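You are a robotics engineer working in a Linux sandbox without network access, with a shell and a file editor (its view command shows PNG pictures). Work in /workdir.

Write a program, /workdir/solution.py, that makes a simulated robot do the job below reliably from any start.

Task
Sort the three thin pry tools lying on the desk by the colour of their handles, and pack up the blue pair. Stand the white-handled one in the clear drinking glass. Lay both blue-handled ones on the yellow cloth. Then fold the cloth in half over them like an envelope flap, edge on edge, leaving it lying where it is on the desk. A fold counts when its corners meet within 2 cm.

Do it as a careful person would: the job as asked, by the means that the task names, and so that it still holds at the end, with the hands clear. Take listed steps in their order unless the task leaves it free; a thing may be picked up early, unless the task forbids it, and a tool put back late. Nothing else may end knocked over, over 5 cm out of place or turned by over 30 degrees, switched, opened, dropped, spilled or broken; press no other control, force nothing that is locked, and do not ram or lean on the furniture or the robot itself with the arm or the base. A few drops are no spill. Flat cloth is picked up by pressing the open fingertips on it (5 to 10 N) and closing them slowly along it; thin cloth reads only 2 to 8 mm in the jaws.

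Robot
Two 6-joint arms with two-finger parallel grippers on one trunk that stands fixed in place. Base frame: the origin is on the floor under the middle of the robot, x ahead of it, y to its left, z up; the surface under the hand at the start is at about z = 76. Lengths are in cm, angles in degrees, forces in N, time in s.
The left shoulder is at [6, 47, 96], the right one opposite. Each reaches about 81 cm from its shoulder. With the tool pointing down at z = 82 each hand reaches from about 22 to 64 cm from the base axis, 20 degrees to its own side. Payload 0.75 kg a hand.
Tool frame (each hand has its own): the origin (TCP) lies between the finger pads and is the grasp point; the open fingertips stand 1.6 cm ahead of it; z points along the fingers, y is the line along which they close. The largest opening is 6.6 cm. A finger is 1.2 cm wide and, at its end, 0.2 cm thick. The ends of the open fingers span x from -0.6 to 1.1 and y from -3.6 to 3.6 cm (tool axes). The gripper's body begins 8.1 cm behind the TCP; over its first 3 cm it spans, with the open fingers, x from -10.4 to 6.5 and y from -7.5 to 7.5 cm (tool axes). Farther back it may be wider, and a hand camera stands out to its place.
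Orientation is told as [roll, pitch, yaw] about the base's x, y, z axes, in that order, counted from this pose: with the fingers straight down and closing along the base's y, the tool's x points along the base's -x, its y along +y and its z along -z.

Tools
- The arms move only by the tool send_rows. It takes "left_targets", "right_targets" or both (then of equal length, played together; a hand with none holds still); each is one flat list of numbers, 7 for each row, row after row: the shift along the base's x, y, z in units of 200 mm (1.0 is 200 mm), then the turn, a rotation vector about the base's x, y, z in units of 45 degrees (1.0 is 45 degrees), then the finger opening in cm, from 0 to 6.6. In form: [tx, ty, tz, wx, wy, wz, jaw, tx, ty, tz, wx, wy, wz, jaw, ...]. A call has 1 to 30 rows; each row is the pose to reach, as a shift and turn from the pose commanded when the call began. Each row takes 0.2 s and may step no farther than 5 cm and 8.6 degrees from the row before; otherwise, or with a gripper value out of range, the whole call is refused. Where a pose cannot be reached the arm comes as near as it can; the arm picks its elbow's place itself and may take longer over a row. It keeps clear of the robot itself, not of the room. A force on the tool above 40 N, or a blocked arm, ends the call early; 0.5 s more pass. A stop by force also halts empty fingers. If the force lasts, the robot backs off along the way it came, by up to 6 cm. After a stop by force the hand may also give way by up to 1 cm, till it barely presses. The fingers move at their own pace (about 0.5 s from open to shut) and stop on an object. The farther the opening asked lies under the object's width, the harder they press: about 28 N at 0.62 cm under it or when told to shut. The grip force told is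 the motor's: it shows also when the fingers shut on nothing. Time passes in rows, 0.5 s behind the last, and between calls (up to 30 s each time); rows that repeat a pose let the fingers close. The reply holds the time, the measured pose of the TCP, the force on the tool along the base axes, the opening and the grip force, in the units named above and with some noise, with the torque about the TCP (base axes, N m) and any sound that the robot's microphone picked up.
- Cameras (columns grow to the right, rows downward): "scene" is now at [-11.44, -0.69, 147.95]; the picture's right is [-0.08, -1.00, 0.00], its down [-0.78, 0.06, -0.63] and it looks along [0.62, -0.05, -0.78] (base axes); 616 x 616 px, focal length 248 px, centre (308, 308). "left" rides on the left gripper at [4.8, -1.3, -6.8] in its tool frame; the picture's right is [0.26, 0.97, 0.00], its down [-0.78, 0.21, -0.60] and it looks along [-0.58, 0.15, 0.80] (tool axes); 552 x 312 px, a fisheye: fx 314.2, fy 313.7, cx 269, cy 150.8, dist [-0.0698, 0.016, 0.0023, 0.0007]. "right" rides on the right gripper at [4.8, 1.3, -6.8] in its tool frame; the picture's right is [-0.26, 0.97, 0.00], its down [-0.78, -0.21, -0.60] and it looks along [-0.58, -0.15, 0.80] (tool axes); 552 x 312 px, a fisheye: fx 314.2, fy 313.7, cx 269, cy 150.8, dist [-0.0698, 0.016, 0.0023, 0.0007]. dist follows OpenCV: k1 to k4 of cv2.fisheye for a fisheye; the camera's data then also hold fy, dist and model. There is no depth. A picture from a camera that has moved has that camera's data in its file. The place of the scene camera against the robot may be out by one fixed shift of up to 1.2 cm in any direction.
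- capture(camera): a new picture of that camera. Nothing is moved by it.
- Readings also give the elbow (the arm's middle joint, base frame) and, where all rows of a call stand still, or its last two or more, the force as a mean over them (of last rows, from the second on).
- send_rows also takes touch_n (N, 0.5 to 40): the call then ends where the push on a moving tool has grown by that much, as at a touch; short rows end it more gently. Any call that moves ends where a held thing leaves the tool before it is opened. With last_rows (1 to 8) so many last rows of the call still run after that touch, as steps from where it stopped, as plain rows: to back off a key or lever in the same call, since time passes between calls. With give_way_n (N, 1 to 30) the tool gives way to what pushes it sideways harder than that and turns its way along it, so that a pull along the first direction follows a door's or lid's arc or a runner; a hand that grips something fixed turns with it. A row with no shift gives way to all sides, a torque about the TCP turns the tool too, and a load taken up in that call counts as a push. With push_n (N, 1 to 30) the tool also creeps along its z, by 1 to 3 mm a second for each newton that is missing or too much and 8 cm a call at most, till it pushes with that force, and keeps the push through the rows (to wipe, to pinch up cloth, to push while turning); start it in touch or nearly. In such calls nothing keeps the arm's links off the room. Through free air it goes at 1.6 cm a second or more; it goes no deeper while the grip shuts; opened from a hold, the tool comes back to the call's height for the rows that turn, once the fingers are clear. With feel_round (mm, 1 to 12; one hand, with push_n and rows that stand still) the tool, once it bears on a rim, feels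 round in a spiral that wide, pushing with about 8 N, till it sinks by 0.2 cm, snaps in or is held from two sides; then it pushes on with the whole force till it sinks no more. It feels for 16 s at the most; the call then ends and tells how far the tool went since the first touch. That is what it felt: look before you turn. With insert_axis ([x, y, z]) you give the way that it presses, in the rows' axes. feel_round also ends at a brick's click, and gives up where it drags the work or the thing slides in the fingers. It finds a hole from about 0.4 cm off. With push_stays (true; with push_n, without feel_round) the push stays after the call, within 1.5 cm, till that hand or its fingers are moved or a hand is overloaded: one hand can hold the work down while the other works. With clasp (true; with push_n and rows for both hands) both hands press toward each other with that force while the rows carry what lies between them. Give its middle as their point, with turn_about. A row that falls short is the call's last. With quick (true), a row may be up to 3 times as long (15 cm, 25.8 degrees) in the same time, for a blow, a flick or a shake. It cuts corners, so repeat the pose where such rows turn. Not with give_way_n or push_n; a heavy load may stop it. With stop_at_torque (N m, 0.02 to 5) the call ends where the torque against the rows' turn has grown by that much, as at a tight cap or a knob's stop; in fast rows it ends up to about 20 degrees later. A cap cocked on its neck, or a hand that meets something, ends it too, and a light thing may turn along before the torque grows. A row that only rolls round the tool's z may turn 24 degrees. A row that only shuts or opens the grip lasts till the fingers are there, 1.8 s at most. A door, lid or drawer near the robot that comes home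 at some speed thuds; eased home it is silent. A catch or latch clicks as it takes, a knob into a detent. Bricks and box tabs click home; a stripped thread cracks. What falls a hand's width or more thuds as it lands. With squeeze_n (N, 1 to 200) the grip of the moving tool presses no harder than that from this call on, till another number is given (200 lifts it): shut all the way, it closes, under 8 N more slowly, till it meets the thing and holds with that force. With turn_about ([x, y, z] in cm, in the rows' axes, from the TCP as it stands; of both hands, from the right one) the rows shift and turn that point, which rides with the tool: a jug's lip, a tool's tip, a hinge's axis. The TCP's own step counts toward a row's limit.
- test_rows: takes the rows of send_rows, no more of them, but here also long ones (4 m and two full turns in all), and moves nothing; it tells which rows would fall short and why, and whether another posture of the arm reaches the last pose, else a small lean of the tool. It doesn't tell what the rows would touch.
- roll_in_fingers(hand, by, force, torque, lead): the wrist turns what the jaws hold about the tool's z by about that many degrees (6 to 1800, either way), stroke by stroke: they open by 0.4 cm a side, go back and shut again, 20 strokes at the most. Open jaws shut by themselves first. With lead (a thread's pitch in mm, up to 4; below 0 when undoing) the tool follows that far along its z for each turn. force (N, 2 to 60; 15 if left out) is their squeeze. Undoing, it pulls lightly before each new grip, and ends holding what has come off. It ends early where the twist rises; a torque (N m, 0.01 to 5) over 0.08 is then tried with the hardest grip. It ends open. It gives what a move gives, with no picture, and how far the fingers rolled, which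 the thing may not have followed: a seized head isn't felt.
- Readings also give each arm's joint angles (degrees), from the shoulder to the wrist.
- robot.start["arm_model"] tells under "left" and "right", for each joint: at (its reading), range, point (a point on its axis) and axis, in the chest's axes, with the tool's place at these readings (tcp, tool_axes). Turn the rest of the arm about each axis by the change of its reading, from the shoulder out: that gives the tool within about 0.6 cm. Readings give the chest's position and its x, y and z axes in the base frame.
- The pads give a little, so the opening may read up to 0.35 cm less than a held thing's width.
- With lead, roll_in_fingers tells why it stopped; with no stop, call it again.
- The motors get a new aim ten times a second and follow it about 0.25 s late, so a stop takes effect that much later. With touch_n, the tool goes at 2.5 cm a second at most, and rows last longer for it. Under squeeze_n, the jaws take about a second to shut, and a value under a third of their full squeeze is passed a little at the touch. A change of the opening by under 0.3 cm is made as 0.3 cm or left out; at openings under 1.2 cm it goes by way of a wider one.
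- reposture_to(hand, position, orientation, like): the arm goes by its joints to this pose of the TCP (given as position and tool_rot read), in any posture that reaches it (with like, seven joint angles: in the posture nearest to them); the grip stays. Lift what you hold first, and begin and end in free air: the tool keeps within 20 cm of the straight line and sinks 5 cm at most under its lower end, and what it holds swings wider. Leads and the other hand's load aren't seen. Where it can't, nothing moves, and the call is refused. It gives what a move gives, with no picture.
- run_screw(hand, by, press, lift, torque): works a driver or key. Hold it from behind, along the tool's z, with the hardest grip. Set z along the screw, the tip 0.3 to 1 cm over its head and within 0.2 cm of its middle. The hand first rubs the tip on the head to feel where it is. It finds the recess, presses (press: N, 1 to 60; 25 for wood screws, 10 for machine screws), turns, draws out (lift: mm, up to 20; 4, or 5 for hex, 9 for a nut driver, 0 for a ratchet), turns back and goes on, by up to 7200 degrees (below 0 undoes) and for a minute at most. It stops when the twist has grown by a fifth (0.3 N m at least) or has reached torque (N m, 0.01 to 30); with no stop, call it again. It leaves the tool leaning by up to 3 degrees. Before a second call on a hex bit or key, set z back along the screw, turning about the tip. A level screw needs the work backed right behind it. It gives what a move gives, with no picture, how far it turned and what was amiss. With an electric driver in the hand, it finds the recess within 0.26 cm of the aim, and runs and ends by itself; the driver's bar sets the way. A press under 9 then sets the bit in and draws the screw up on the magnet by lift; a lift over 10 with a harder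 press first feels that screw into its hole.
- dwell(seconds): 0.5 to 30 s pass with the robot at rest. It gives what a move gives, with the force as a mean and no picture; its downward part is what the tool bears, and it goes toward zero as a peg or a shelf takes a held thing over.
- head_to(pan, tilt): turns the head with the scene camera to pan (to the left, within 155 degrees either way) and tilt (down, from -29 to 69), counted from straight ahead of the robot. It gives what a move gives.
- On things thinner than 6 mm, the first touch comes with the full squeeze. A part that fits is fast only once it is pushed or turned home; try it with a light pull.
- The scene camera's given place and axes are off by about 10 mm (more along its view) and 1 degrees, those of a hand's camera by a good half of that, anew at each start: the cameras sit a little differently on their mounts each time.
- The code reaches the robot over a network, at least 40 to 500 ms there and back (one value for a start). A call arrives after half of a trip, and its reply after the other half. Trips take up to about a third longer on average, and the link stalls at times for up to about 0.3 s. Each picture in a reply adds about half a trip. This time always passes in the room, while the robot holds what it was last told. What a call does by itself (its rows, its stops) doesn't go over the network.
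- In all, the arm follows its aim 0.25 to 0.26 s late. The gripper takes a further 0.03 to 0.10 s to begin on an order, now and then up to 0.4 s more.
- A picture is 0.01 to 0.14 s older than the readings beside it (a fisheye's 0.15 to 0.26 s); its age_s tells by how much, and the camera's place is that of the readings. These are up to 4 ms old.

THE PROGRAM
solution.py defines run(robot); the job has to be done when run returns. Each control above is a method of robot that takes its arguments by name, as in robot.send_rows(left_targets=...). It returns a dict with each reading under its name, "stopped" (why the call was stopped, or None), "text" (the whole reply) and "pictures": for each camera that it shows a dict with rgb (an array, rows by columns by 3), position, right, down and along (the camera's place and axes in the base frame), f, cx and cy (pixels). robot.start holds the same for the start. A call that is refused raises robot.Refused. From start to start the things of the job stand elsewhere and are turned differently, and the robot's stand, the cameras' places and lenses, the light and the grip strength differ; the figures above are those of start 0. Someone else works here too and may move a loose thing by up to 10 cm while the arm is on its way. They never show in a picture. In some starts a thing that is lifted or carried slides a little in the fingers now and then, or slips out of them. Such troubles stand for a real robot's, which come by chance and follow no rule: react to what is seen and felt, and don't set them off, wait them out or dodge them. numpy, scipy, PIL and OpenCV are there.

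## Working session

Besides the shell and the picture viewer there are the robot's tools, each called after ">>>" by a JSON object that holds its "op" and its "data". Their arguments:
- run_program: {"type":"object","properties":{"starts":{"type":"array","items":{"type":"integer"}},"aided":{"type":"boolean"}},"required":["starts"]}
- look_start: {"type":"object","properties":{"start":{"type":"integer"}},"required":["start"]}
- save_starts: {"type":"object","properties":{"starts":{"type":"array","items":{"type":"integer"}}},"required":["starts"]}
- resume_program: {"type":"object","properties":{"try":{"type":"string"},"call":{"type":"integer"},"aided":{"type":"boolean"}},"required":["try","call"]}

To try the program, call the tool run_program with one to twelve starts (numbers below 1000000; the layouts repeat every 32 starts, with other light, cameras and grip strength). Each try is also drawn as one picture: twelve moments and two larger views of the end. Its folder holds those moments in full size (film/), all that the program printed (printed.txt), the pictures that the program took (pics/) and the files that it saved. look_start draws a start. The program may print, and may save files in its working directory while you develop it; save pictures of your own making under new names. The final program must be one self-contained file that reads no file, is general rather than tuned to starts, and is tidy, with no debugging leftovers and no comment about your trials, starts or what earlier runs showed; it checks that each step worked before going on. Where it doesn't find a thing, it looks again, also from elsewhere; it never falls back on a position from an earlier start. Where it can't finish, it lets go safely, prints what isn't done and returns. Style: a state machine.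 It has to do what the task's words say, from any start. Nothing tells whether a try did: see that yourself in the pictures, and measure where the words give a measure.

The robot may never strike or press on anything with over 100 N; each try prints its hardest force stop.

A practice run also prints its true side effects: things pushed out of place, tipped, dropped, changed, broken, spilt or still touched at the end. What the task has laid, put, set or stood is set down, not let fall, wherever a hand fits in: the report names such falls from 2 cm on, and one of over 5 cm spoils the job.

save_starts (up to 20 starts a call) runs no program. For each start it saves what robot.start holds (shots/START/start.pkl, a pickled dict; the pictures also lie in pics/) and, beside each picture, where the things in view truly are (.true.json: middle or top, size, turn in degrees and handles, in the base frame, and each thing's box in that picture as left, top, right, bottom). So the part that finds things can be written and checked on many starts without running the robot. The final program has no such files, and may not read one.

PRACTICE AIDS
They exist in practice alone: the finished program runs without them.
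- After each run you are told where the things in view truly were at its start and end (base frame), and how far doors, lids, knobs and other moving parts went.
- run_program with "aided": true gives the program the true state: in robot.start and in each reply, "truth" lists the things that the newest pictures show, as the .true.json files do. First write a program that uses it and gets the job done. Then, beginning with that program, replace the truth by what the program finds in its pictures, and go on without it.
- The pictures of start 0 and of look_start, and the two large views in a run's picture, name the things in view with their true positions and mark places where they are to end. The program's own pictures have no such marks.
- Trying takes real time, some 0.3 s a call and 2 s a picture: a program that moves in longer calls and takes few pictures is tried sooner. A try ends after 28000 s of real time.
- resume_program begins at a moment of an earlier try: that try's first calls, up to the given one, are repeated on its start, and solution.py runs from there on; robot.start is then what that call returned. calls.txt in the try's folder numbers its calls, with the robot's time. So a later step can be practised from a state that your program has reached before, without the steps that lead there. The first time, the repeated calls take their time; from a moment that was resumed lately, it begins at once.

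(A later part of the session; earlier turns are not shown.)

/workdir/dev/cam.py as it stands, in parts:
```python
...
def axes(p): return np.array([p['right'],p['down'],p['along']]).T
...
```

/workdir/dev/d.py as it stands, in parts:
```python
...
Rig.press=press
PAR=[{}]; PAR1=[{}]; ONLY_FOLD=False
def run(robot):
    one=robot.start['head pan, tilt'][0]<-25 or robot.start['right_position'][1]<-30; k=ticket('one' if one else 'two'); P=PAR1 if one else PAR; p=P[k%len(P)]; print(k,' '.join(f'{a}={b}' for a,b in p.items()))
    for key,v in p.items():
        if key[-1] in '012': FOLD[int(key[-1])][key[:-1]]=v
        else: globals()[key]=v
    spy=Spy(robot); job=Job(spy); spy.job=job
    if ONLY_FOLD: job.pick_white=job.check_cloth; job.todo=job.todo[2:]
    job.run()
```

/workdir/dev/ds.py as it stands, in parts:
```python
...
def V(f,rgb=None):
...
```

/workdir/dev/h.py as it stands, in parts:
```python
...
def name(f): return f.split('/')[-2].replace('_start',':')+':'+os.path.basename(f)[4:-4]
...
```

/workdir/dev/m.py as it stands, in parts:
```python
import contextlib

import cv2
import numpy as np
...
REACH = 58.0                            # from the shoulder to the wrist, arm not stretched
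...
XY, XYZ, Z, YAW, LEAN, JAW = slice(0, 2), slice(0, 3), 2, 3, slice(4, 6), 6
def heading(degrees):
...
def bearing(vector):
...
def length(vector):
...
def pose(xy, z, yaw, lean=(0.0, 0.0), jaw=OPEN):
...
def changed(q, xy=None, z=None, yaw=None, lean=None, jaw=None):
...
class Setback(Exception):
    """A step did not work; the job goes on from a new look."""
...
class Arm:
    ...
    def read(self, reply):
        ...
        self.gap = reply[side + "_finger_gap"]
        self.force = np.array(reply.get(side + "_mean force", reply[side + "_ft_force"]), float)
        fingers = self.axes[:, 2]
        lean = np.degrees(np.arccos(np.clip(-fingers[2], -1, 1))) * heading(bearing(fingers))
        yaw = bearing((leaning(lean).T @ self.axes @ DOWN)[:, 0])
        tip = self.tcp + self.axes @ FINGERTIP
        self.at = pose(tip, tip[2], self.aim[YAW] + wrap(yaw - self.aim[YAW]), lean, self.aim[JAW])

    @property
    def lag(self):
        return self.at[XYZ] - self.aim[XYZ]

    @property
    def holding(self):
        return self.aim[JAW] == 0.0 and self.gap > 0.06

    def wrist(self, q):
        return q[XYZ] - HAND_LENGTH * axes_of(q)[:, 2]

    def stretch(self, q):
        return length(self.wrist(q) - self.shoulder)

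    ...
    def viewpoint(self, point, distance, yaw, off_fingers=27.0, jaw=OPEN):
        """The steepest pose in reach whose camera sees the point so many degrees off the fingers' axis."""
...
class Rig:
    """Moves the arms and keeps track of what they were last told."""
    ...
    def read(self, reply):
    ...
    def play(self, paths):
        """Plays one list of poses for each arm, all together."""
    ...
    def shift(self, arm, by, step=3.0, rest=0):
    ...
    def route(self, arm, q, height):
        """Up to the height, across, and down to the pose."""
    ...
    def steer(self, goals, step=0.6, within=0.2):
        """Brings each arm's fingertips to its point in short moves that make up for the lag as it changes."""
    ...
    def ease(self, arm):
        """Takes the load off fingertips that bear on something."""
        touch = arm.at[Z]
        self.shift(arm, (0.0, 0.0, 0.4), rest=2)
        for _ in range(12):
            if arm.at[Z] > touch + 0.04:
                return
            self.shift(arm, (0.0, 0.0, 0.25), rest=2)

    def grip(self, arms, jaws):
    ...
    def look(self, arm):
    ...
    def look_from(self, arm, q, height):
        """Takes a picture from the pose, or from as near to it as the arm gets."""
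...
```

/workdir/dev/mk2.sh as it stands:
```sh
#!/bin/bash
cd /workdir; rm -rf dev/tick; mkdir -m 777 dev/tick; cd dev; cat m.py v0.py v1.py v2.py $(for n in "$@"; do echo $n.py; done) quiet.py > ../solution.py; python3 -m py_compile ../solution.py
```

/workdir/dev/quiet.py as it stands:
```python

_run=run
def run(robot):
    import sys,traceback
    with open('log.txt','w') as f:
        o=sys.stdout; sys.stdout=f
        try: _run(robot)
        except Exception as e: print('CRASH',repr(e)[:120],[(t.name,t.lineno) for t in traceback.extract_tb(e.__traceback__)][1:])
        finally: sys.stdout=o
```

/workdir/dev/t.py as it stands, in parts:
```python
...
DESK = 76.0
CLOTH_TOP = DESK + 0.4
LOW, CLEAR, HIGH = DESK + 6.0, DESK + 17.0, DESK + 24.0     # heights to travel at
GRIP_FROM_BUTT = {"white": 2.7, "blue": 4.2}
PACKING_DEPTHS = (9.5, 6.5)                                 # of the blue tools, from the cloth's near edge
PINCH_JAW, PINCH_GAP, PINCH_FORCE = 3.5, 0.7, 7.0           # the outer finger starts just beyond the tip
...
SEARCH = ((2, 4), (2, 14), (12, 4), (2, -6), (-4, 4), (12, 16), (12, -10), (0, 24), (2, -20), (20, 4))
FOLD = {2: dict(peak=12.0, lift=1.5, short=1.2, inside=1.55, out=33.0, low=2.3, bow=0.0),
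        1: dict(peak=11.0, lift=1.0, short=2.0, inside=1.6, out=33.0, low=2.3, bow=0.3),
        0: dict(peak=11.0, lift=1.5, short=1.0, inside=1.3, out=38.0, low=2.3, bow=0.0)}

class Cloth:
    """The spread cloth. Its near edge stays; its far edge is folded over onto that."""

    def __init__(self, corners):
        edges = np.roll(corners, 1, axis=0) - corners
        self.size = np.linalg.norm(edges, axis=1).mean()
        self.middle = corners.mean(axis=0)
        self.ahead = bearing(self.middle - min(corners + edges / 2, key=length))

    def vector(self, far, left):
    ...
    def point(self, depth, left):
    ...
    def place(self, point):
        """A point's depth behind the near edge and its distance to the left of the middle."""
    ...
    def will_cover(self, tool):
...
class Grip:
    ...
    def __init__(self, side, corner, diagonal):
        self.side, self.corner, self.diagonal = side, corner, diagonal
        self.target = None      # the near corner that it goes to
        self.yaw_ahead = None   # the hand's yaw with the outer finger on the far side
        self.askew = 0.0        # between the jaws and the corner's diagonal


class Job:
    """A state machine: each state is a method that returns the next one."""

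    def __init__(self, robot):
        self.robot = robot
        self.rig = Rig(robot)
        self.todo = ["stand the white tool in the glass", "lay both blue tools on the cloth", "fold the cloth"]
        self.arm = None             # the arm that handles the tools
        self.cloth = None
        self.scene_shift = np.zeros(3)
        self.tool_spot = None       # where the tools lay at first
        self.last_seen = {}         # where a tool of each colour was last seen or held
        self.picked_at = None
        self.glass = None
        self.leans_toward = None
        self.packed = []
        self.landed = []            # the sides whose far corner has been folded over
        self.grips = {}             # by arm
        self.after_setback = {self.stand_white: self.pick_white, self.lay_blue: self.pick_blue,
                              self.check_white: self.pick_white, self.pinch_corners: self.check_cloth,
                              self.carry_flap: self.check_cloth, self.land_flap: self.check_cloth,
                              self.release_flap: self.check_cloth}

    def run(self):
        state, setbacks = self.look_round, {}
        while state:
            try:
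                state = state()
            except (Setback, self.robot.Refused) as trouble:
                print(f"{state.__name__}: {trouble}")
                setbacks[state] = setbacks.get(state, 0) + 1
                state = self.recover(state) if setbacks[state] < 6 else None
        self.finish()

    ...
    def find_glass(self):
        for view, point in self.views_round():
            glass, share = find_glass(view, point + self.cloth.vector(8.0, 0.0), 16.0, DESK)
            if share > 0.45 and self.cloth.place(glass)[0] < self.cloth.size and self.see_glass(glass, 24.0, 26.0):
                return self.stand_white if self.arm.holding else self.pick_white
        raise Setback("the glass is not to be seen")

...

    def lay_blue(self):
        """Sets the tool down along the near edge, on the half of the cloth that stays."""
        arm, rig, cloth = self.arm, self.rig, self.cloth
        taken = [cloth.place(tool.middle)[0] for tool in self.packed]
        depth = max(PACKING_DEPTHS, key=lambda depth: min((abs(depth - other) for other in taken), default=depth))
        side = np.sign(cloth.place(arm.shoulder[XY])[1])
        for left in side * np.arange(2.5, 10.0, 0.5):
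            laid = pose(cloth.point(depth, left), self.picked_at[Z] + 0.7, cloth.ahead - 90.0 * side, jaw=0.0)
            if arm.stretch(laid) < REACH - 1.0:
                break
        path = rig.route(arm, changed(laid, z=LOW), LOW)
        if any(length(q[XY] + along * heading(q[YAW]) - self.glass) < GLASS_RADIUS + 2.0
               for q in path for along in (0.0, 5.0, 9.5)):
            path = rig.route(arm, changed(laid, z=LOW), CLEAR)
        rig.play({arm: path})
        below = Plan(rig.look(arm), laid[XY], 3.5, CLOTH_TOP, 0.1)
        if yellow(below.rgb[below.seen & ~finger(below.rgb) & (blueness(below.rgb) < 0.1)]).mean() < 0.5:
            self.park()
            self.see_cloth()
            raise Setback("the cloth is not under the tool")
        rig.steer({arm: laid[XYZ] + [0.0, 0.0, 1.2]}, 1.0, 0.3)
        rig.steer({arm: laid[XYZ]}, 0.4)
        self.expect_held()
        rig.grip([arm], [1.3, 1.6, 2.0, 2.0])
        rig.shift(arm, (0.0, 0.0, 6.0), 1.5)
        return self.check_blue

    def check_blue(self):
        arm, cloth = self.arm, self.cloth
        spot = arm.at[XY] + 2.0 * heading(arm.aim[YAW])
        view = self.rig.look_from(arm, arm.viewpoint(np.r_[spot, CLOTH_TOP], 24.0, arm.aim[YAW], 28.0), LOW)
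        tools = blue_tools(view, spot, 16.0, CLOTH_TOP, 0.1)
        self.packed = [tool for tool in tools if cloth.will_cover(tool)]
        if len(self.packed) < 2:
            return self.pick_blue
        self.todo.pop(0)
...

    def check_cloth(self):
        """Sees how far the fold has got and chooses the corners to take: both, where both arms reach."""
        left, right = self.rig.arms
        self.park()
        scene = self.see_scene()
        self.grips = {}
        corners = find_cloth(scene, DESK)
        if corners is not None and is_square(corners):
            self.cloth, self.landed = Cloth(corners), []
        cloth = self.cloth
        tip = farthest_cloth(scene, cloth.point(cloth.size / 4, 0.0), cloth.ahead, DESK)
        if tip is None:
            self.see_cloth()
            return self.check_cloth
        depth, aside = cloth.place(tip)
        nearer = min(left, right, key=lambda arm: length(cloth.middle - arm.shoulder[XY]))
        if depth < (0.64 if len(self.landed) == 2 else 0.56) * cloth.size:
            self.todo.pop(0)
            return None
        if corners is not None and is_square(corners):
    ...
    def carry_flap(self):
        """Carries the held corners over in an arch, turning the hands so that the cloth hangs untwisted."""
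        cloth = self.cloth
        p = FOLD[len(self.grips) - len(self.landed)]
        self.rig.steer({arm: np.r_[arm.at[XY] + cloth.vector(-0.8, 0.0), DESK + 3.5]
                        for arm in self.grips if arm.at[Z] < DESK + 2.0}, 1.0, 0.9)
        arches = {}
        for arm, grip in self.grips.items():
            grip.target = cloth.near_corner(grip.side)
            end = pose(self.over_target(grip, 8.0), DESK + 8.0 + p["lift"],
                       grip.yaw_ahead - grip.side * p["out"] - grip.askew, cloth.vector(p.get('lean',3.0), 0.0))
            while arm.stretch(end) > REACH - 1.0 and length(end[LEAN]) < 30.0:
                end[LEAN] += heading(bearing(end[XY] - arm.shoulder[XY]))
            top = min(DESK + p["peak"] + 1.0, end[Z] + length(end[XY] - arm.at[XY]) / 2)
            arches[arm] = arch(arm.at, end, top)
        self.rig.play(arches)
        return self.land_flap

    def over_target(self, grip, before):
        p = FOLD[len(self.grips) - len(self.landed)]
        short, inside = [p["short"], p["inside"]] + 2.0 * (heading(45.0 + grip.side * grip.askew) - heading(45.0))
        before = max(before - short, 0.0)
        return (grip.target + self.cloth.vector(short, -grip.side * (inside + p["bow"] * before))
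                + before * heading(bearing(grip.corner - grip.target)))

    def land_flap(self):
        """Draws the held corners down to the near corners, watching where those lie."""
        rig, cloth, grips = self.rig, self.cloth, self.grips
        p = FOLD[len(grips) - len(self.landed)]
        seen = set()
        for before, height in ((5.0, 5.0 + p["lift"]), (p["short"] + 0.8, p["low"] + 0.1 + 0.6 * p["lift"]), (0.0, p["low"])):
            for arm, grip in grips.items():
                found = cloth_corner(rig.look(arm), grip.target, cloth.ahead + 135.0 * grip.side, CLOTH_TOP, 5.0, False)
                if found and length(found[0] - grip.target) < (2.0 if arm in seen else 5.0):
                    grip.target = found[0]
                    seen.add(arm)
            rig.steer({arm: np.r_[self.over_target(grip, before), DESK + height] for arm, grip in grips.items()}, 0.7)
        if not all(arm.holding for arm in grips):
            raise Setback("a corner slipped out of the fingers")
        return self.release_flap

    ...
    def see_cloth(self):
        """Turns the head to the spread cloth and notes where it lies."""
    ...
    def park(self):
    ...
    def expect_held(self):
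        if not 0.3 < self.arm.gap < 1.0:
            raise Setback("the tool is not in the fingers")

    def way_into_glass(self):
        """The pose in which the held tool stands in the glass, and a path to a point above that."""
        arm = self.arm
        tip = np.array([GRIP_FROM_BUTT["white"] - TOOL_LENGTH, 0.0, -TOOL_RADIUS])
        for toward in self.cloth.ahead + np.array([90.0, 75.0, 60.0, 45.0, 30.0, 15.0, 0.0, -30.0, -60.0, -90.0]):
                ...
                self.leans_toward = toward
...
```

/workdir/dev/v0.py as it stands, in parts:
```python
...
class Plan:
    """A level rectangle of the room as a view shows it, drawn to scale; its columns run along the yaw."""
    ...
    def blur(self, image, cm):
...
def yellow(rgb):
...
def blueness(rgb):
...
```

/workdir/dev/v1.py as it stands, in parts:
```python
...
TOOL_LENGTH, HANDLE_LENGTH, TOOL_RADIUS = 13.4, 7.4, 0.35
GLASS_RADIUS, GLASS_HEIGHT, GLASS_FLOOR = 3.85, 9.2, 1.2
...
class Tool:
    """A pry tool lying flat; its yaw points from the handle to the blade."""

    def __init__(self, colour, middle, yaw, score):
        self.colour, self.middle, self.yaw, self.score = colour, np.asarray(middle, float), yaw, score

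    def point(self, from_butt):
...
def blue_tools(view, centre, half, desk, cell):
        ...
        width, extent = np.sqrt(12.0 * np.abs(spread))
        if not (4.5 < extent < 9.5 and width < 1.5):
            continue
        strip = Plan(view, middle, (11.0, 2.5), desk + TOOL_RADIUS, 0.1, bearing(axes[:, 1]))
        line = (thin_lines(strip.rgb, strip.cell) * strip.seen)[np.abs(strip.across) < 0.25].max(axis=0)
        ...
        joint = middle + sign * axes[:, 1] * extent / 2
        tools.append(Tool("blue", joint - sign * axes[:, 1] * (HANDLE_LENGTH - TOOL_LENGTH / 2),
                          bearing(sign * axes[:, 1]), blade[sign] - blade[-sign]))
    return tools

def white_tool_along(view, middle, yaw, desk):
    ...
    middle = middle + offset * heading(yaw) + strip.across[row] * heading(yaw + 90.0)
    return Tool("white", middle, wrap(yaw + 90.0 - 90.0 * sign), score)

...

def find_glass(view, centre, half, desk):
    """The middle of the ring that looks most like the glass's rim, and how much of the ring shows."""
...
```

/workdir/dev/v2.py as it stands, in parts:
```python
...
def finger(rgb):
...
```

```bash
cd /workdir/dev && cp t.py t_035.py.bak && python3 - <<'E'
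import re
t=open('t.py').read(); m=open('m.py').read(); v1=open('v1.py').read(); v2=open('v2.py').read(); d=open('d.py').read()
def rep(s,a,b,n=1):
    assert s.count(a)==n,(a,s.count(a)); return s.replace(a,b)
m=rep(m,"import contextlib\n","import contextlib\nfrom typing import NamedTuple\n")
m=rep(m,"""        self.shift(arm, (0.0, 0.0, 0.4), rest=2)
        for _ in range(12):
            if arm.at[Z] > touch + 0.04:
                return
            self.shift(arm, (0.0, 0.0, 0.25), rest=2)
""","""        self.shift(arm, (0.0, 0.0, 0.3), rest=1)
        for _ in range(24):
            if arm.at[Z] > touch + 0.025:
                return
            self.shift(arm, (0.0, 0.0, 0.12), rest=1)
""")
# tidy names
v1=rep(v1,"def find_glass(view","def glass_rim(view")
t=rep(t,"share = find_glass(view","share = glass_rim(view",2)
v1=rep(v1,"""        if not (4.5 < extent < 9.5 and width < 1.5):
            continue
""","""        handles = 1 if width * extent < 6.8 else 2      # two that touch show as one patch
        if not (4.5 < extent < 7.0 + 2.5 * handles and width < 1.5 * handles):
            continue
""")
v1=rep(v1,"""        tools.append(Tool("blue", joint - sign * axes[:, 1] * (HANDLE_LENGTH - TOOL_LENGTH / 2),
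                          bearing(sign * axes[:, 1]), blade[sign] - blade[-sign]))
""","""        tools += handles * [Tool(joint - sign * axes[:, 1] * (HANDLE_LENGTH - TOOL_LENGTH / 2),
                                 bearing(sign * axes[:, 1]), blade[sign] - blade[-sign])]
""")
v1=rep(v1,"""    def __init__(self, colour, middle, yaw, score):
        self.colour, self.middle, self.yaw, self.score = colour, np.asarray(middle, float), yaw, score
""","""    def __init__(self, middle, yaw, score):
        self.middle, self.yaw, self.score = np.asarray(middle, float), yaw, score
""")
v1=rep(v1,'Tool("white", middle','Tool(middle')
t=rep(t,t[t.index("FOLD = {2:"):t.index("class Cloth:")],'''

class Swing(NamedTuple):
    """The way of a held corner. Its tip lies beyond the fingers, so they stop short of and inside their target."""
    peak: float         # height of the arch
    lift: float         # extra height on the way down
    short: float
    inside: float
    bow: float          # of the way toward the cloth's middle
    turn: float         # of the hand, outward


BOTH_CORNERS = Swing(peak=13.0, lift=1.5, short=1.35, inside=1.55, bow=0.0, turn=33.0)
FIRST_CORNER = Swing(peak=12.0, lift=1.0, short=2.0, inside=1.6, bow=0.3, turn=33.0)
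SECOND_CORNER = Swing(peak=12.0, lift=1.5, short=1.0, inside=1.3, bow=0.0, turn=38.0)


''')
t=rep(t,"""        self.askew = 0.0        # between the jaws and the corner's diagonal
""","""        self.askew = 0.0        # between the jaws and the corner's diagonal

    def before_target(self, cloth, swing, distance):
        \"\"\"Where the fingers are to be when the corner has that distance left to go.\"\"\"
        short, inside = [swing.short, swing.inside] + 2.0 * (heading(45.0 + self.side * self.askew) - heading(45.0))
        distance = max(distance - short, 0.0)
        return (self.target + cloth.vector(short, -self.side * (inside + swing.bow * distance))
                + distance * heading(bearing(self.corner - self.target)))
""")
t=rep(t,t[t.index("    def over_target("):t.index("    def land_flap(")],"")
t=rep(t,"""        cloth = self.cloth
        p = FOLD[len(self.grips) - len(self.landed)]
        self.rig.steer(""","""        cloth, swing = self.cloth, self.swing
        self.rig.steer(""")
t=rep(t,"""            end = pose(self.over_target(grip, 8.0), DESK + 8.0 + p["lift"],
                       grip.yaw_ahead - grip.side * p["out"] - grip.askew, cloth.vector(p.get('lean',3.0), 0.0))
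""","""            end = pose(grip.before_target(cloth, swing, 8.0), DESK + 8.0 + swing.lift,
                       grip.yaw_ahead - grip.side * swing.turn - grip.askew, cloth.vector(3.0, 0.0))
""")
t=rep(t,'DESK + p["peak"] + 1.0','DESK + swing.peak')
t=rep(t,"""        rig, cloth, grips = self.rig, self.cloth, self.grips
        p = FOLD[len(grips) - len(self.landed)]
        seen = set()
        for before, height in ((5.0, 5.0 + p["lift"]), (p["short"] + 0.8, p["low"] + 0.1 + 0.6 * p["lift"]), (0.0, p["low"])):
""","""        rig, cloth, grips, swing = self.rig, self.cloth, self.grips, self.swing
        seen = set()
        for distance, height in ((5.0, 5.0 + swing.lift), (swing.short + 0.8, 2.4 + 0.6 * swing.lift), (0.0, 2.3)):
""")
t=rep(t,"""            rig.steer({arm: np.r_[self.over_target(grip, before), DESK + height] for arm, grip in grips.items()}, 0.7)
""","""            rig.steer({arm: np.r_[grip.before_target(cloth, swing, distance), DESK + height]
                       for arm, grip in grips.items()}, 0.7)
""")
t=rep(t,"""    def run(self):
        state,""","""    @property
    def swing(self):
        return BOTH_CORNERS if len(self.grips) == 2 else SECOND_CORNER if self.landed else FIRST_CORNER

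    def run(self):
        state,""")
# blue tools
t=rep(t,t[t.index("    def lay_blue("):t.index("    def check_cloth(")],'''    def lay_blue(self):
        """Sets the tool down along the near edge, on the half of the cloth that stays."""
        arm, rig, cloth = self.arm, self.rig, self.cloth
        taken = [cloth.place(tool.middle)[0] for tool in self.packed]
        laid = self.packing_pose(max(PACKING_DEPTHS, key=lambda depth: min((abs(depth - other) for other in taken),
                                                                           default=depth)))
        path = rig.route(arm, changed(laid, z=SKIM), SKIM)
        if any(length(q[XY] + along * heading(q[YAW]) - self.glass) < GLASS_RADIUS + 2.0
               for q in path for along in (0.0, 5.0, 9.5)):
            path = rig.route(arm, changed(laid, z=SKIM), CLEAR)
        rig.play({arm: path})
        below = Plan(rig.look(arm), laid[XY], 3.5, CLOTH_TOP, 0.1)
        if yellow(below.rgb[below.seen & ~finger(below.rgb) & (blueness(below.rgb) < 0.1)]).mean() < 0.5:
            self.park()
            self.see_cloth()
            raise Setback("the cloth is not under the tool")
        rig.steer({arm: laid[XYZ] + [0.0, 0.0, 1.2]}, 1.0, 0.3)
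        rig.steer({arm: laid[XYZ]}, 0.4)
        self.expect_held()
        rig.grip([arm], [1.3, 1.6, 2.0, 2.0])
        rig.shift(arm, (0.0, 0.0, 6.0), 1.5)
        return self.check_blue

    def check_blue(self):
        arm = self.arm
        laid = self.packing_pose(np.mean(PACKING_DEPTHS))
        spot = laid[XY] + heading(laid[YAW])
        view = self.rig.look_from(arm, arm.viewpoint(np.r_[spot, CLOTH_TOP], 25.0, laid[YAW], 30.0), LOW)
        self.packed = [tool for tool in blue_tools(view, spot, 18.0, CLOTH_TOP, 0.1) if self.cloth.will_cover(tool)]
        if len(self.packed) < 2:
            return self.pick_blue
        self.todo.pop(0)
        return self.check_cloth

''')
t=rep(t,"""    def way_into_glass(self):""",'''    def packing_pose(self, depth):
        """The pose that lays the held tool at that depth of the cloth, as near its middle as the arm reaches."""
        arm, cloth = self.arm, self.cloth
        side = np.sign(cloth.place(arm.shoulder[XY])[1])
        for left in side * np.arange(2.5, 10.0, 0.5):
            q = pose(cloth.point(depth, left), self.picked_at[Z] + 0.7, cloth.ahead - 90.0 * side, jaw=0.0)
            if arm.stretch(q) < REACH - 1.0:
                break
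        return q

    def way_into_glass(self):''')
t=rep(t,"LOW, CLEAR, HIGH = DESK + 6.0, DESK + 17.0, DESK + 24.0     # heights to travel at","SKIM, LOW, CLEAR, HIGH = DESK + np.array([4.3, 6.0, 17.0, 24.0])    # heights to travel at")
t=rep(t,"PACKING_DEPTHS = (9.5, 6.5)                                 # of","PACKING_DEPTHS = (9.5, 8.0, 6.5)                            # of")
t=rep(t,"self.lay_blue: self.pick_blue,","self.lay_blue: self.check_blue,")
t=rep(t,"if not 0.3 < self.arm.gap < 1.0:","if not 0.3 < self.arm.gap < 1.6:")
open('t.py','w').write(t); open('m.py','w').write(m); open('v1.py','w').write(v1)
d=rep(d,"""        if key[-1] in '012': FOLD[int(key[-1])][key[:-1]]=v
""","""        if key[-1] in '012': n=['SECOND_CORNER','FIRST_CORNER','BOTH_CORNERS'][int(key[-1])]; globals()[n]=globals()[n]._replace(**{key[:-1]:v})
""")
d=rep(d,"PAR=[{}]; PAR1","""_ease=Rig.ease
def ease(self,arm):
    z=arm.at[Z]; _ease(self,arm); print(f'e{z-76:.2f}+{arm.at[Z]-z:.2f}',end=''); self.ez=z
Rig.ease=ease
_exp=Job.expect_held
def exp(self):
    if getattr(self.rig,'ez',None): print(f'/{self.arm.at[Z]-self.rig.ez:.2f}g{self.arm.gap}',end=' '); self.rig.ez=None
    _exp(self)
Job.expect_held=exp
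PAR=[{}]; PAR1""")
open('d.py','w').write(d)
E
cd /workdir; sed -i 's/PACKING_DEPTHS = (9.5, 8.0, 6.5) /PACKING_DEPTHS = (9.5, 6.5)      /' dev/t.py; grep -n "find_glass" dev/*.py | grep -v "^dev/solution\|^dev/[egcf][0-9]" | head; cat > dev/c7.py <<'E'
exec(open('/workdir/dev/ds.py').read().split("if __name__")[0])
out=[]
for f in sorted(glob.glob('runs/03[3-9]*/cap_*checkblue*')+glob.glob('runs/03[3-9]*/cap_*viewsround*')+glob.glob('runs/03[3-9]*/cap_*_pick_*')+glob.glob('runs/03[3-9]*/cap_*_findtool_*')):
    d,v,a=V(f); plan=Plan(v,a.at[:2]+5*heading(a.at[YAW]),22,76.5,0.1); blue=plan.blur(blueness(plan.rgb),0.06)*plan.seen
    parts,n=ndimage.label(blue>0.2,np.ones((3,3)))
    for l in range(1,n+1):
        m=parts==l
        if m.sum()<100: continue
        p=plan.xy[m&(blue>0.45*blue[m].max())]; w,e=np.sqrt(12*np.abs(np.linalg.eigvalsh(np.cov(p.T))))
        if 4.5<e<12 and w<3: out.append((round(w*e,1),round(w,2),round(e,1),name(f),p.mean(0).round(0)))
out.sort(key=lambda o:-o[0]); print(len(out),np.percentile([o[0] for o in out],[5,50,80])); 
for o in out[:50]: print(*o)
E
python3 dev/c7.py
```

```text
dev/t.py:132:        return self.find_glass
dev/t.py:134:    def find_glass(self):
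dev/t.py:149:            return self.find_glass
dev/t.py:505:            if state in (self.stand_white, self.lay_blue, self.find_glass) and self.arm.holding:
dev/t7.py:6:    t0=time.time(); tag=f.split('_')[-2]; p,s=find_glass(v,g+[1,1],20 if tag=='survey' else 8,76)
dev/t8.py:6:    tag=f.split('_')[-2]; p,s=find_glass(v,g+[1,1],8,76); t0=time.time()
400 [2.9 4.6 5.1]
13.2 2.64 5.0 033:16:14_pick_left [62. 42.]
13.1 2.05 6.4 035:16:32_viewsround_left [63. 44.]
13.1 1.96 6.7 035:16:72_viewsround_left [63. 44.]
12.3 1.83 6.7 035:16:52_viewsround_left [63. 44.]
11.9 1.65 7.2 033:16:14_pick_left [67. 40.]
11.4 1.47 7.8 035:16:35_viewsround_left [35. -1.]
11.4 1.85 6.2 035:16:42_viewsround_left [63. 43.]
11.4 1.47 7.7 035:16:65_viewsround_left [35. -1.]
11.4 1.47 7.7 035:16:75_viewsround_left [35. -1.]
11.2 1.41 7.9 033:16:17_viewsround_left [63. 45.]
11.2 1.42 7.9 033:16:18_viewsround_left [63. 45.]
11.2 1.45 7.7 035:16:45_viewsround_left [35. -1.]
11.2 1.45 7.7 035:16:55_viewsround_left [35. -1.]
10.7 1.82 5.9 035:16:62_viewsround_left [63. 43.]
10.6 1.37 7.8 035:16:32_viewsround_left [60. 47.]
10.6 1.36 7.8 035:16:52_viewsround_left [61. 47.]
10.6 1.36 7.8 035:16:72_viewsround_left [60. 47.]
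10.5 1.34 7.8 033:16:17_viewsround_left [60. 47.]
10.5 1.34 7.8 033:16:19_viewsround_left [60. 47.]
10.4 1.34 7.8 033:16:15_viewsround_left [60. 47.]
10.4 1.33 7.8 033:16:16_viewsround_left [60. 47.]
10.4 1.33 7.8 033:16:18_viewsround_left [60. 47.]
10.4 1.37 7.6 035:16:42_viewsround_left [60. 47.]
10.2 1.38 7.4 035:16:62_viewsround_left [60. 47.]
9.5 1.27 7.4 035:16:67_viewsround_left [34. -1.]
9.4 1.24 7.6 035:16:26_checkblue_left [34. -2.]
9.2 1.24 7.4 035:16:37_viewsround_left [34. -1.]
9.1 1.24 7.4 035:16:47_viewsround_left [34. -1.]
9.1 1.22 7.5 035:16:57_viewsround_left [34. -1.]
8.9 1.2 7.5 035:16:27_viewsround_left [34. -1.]
8.9 1.11 8.0 035:16:30_viewsround_left [34. -1.]
6.4 0.89 7.2 033:10:10_pick_left [28. 14.]
6.3 0.83 7.6 033:16:09_viewsround_left [28. 20.]
6.3 1.23 5.1 033:9:18_viewsround_left [59. 49.]
6.2 1.26 4.9 033:16:12_viewsround_left [59. 47.]
6.1 1.24 4.9 033:9:22_viewsround_left [59. 49.]
6.0 1.26 4.8 033:9:30_viewsround_left [59. 49.]
5.9 1.25 4.8 033:9:34_viewsround_left [59. 49.]
5.9 1.24 4.7 033:9:38_viewsround_left [59. 49.]
5.8 0.88 6.7 033:9:10_pick_left [29. 15.]
5.8 1.25 4.6 033:9:26_viewsround_left [59. 49.]
5.7 0.83 6.8 033:10:09_pick_left [28. 14.]
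5.6 0.75 7.4 033:5:08_pick_left [27. 18.]
5.6 0.89 6.3 033:5:10_pick_left [29. 13.]
5.6 0.76 7.4 035:16:07_viewsround_left [28. 20.]
5.5 0.73 7.6 033:8:08_pick_left [27. 19.]
5.5 0.71 7.7 033:8:19_pick_left [36. 16.]
5.4 0.81 6.6 033:5:09_pick_left [28. 13.]
5.4 0.72 7.5 033:8:17_pick_left [35. 16.]
5.4 0.71 7.6 033:8:18_pick_left [36. 16.]
```

```bash
cd /workdir && sed -i 's/width \* extent < 6.8/width * extent < 7.6/' dev/v1.py && bash dev/mk2.sh t d p; python3 -c "import pyflakes" 2>&1 | tail -1
```

```text
ModuleNotFoundError: No module named 'pyflakes'
```

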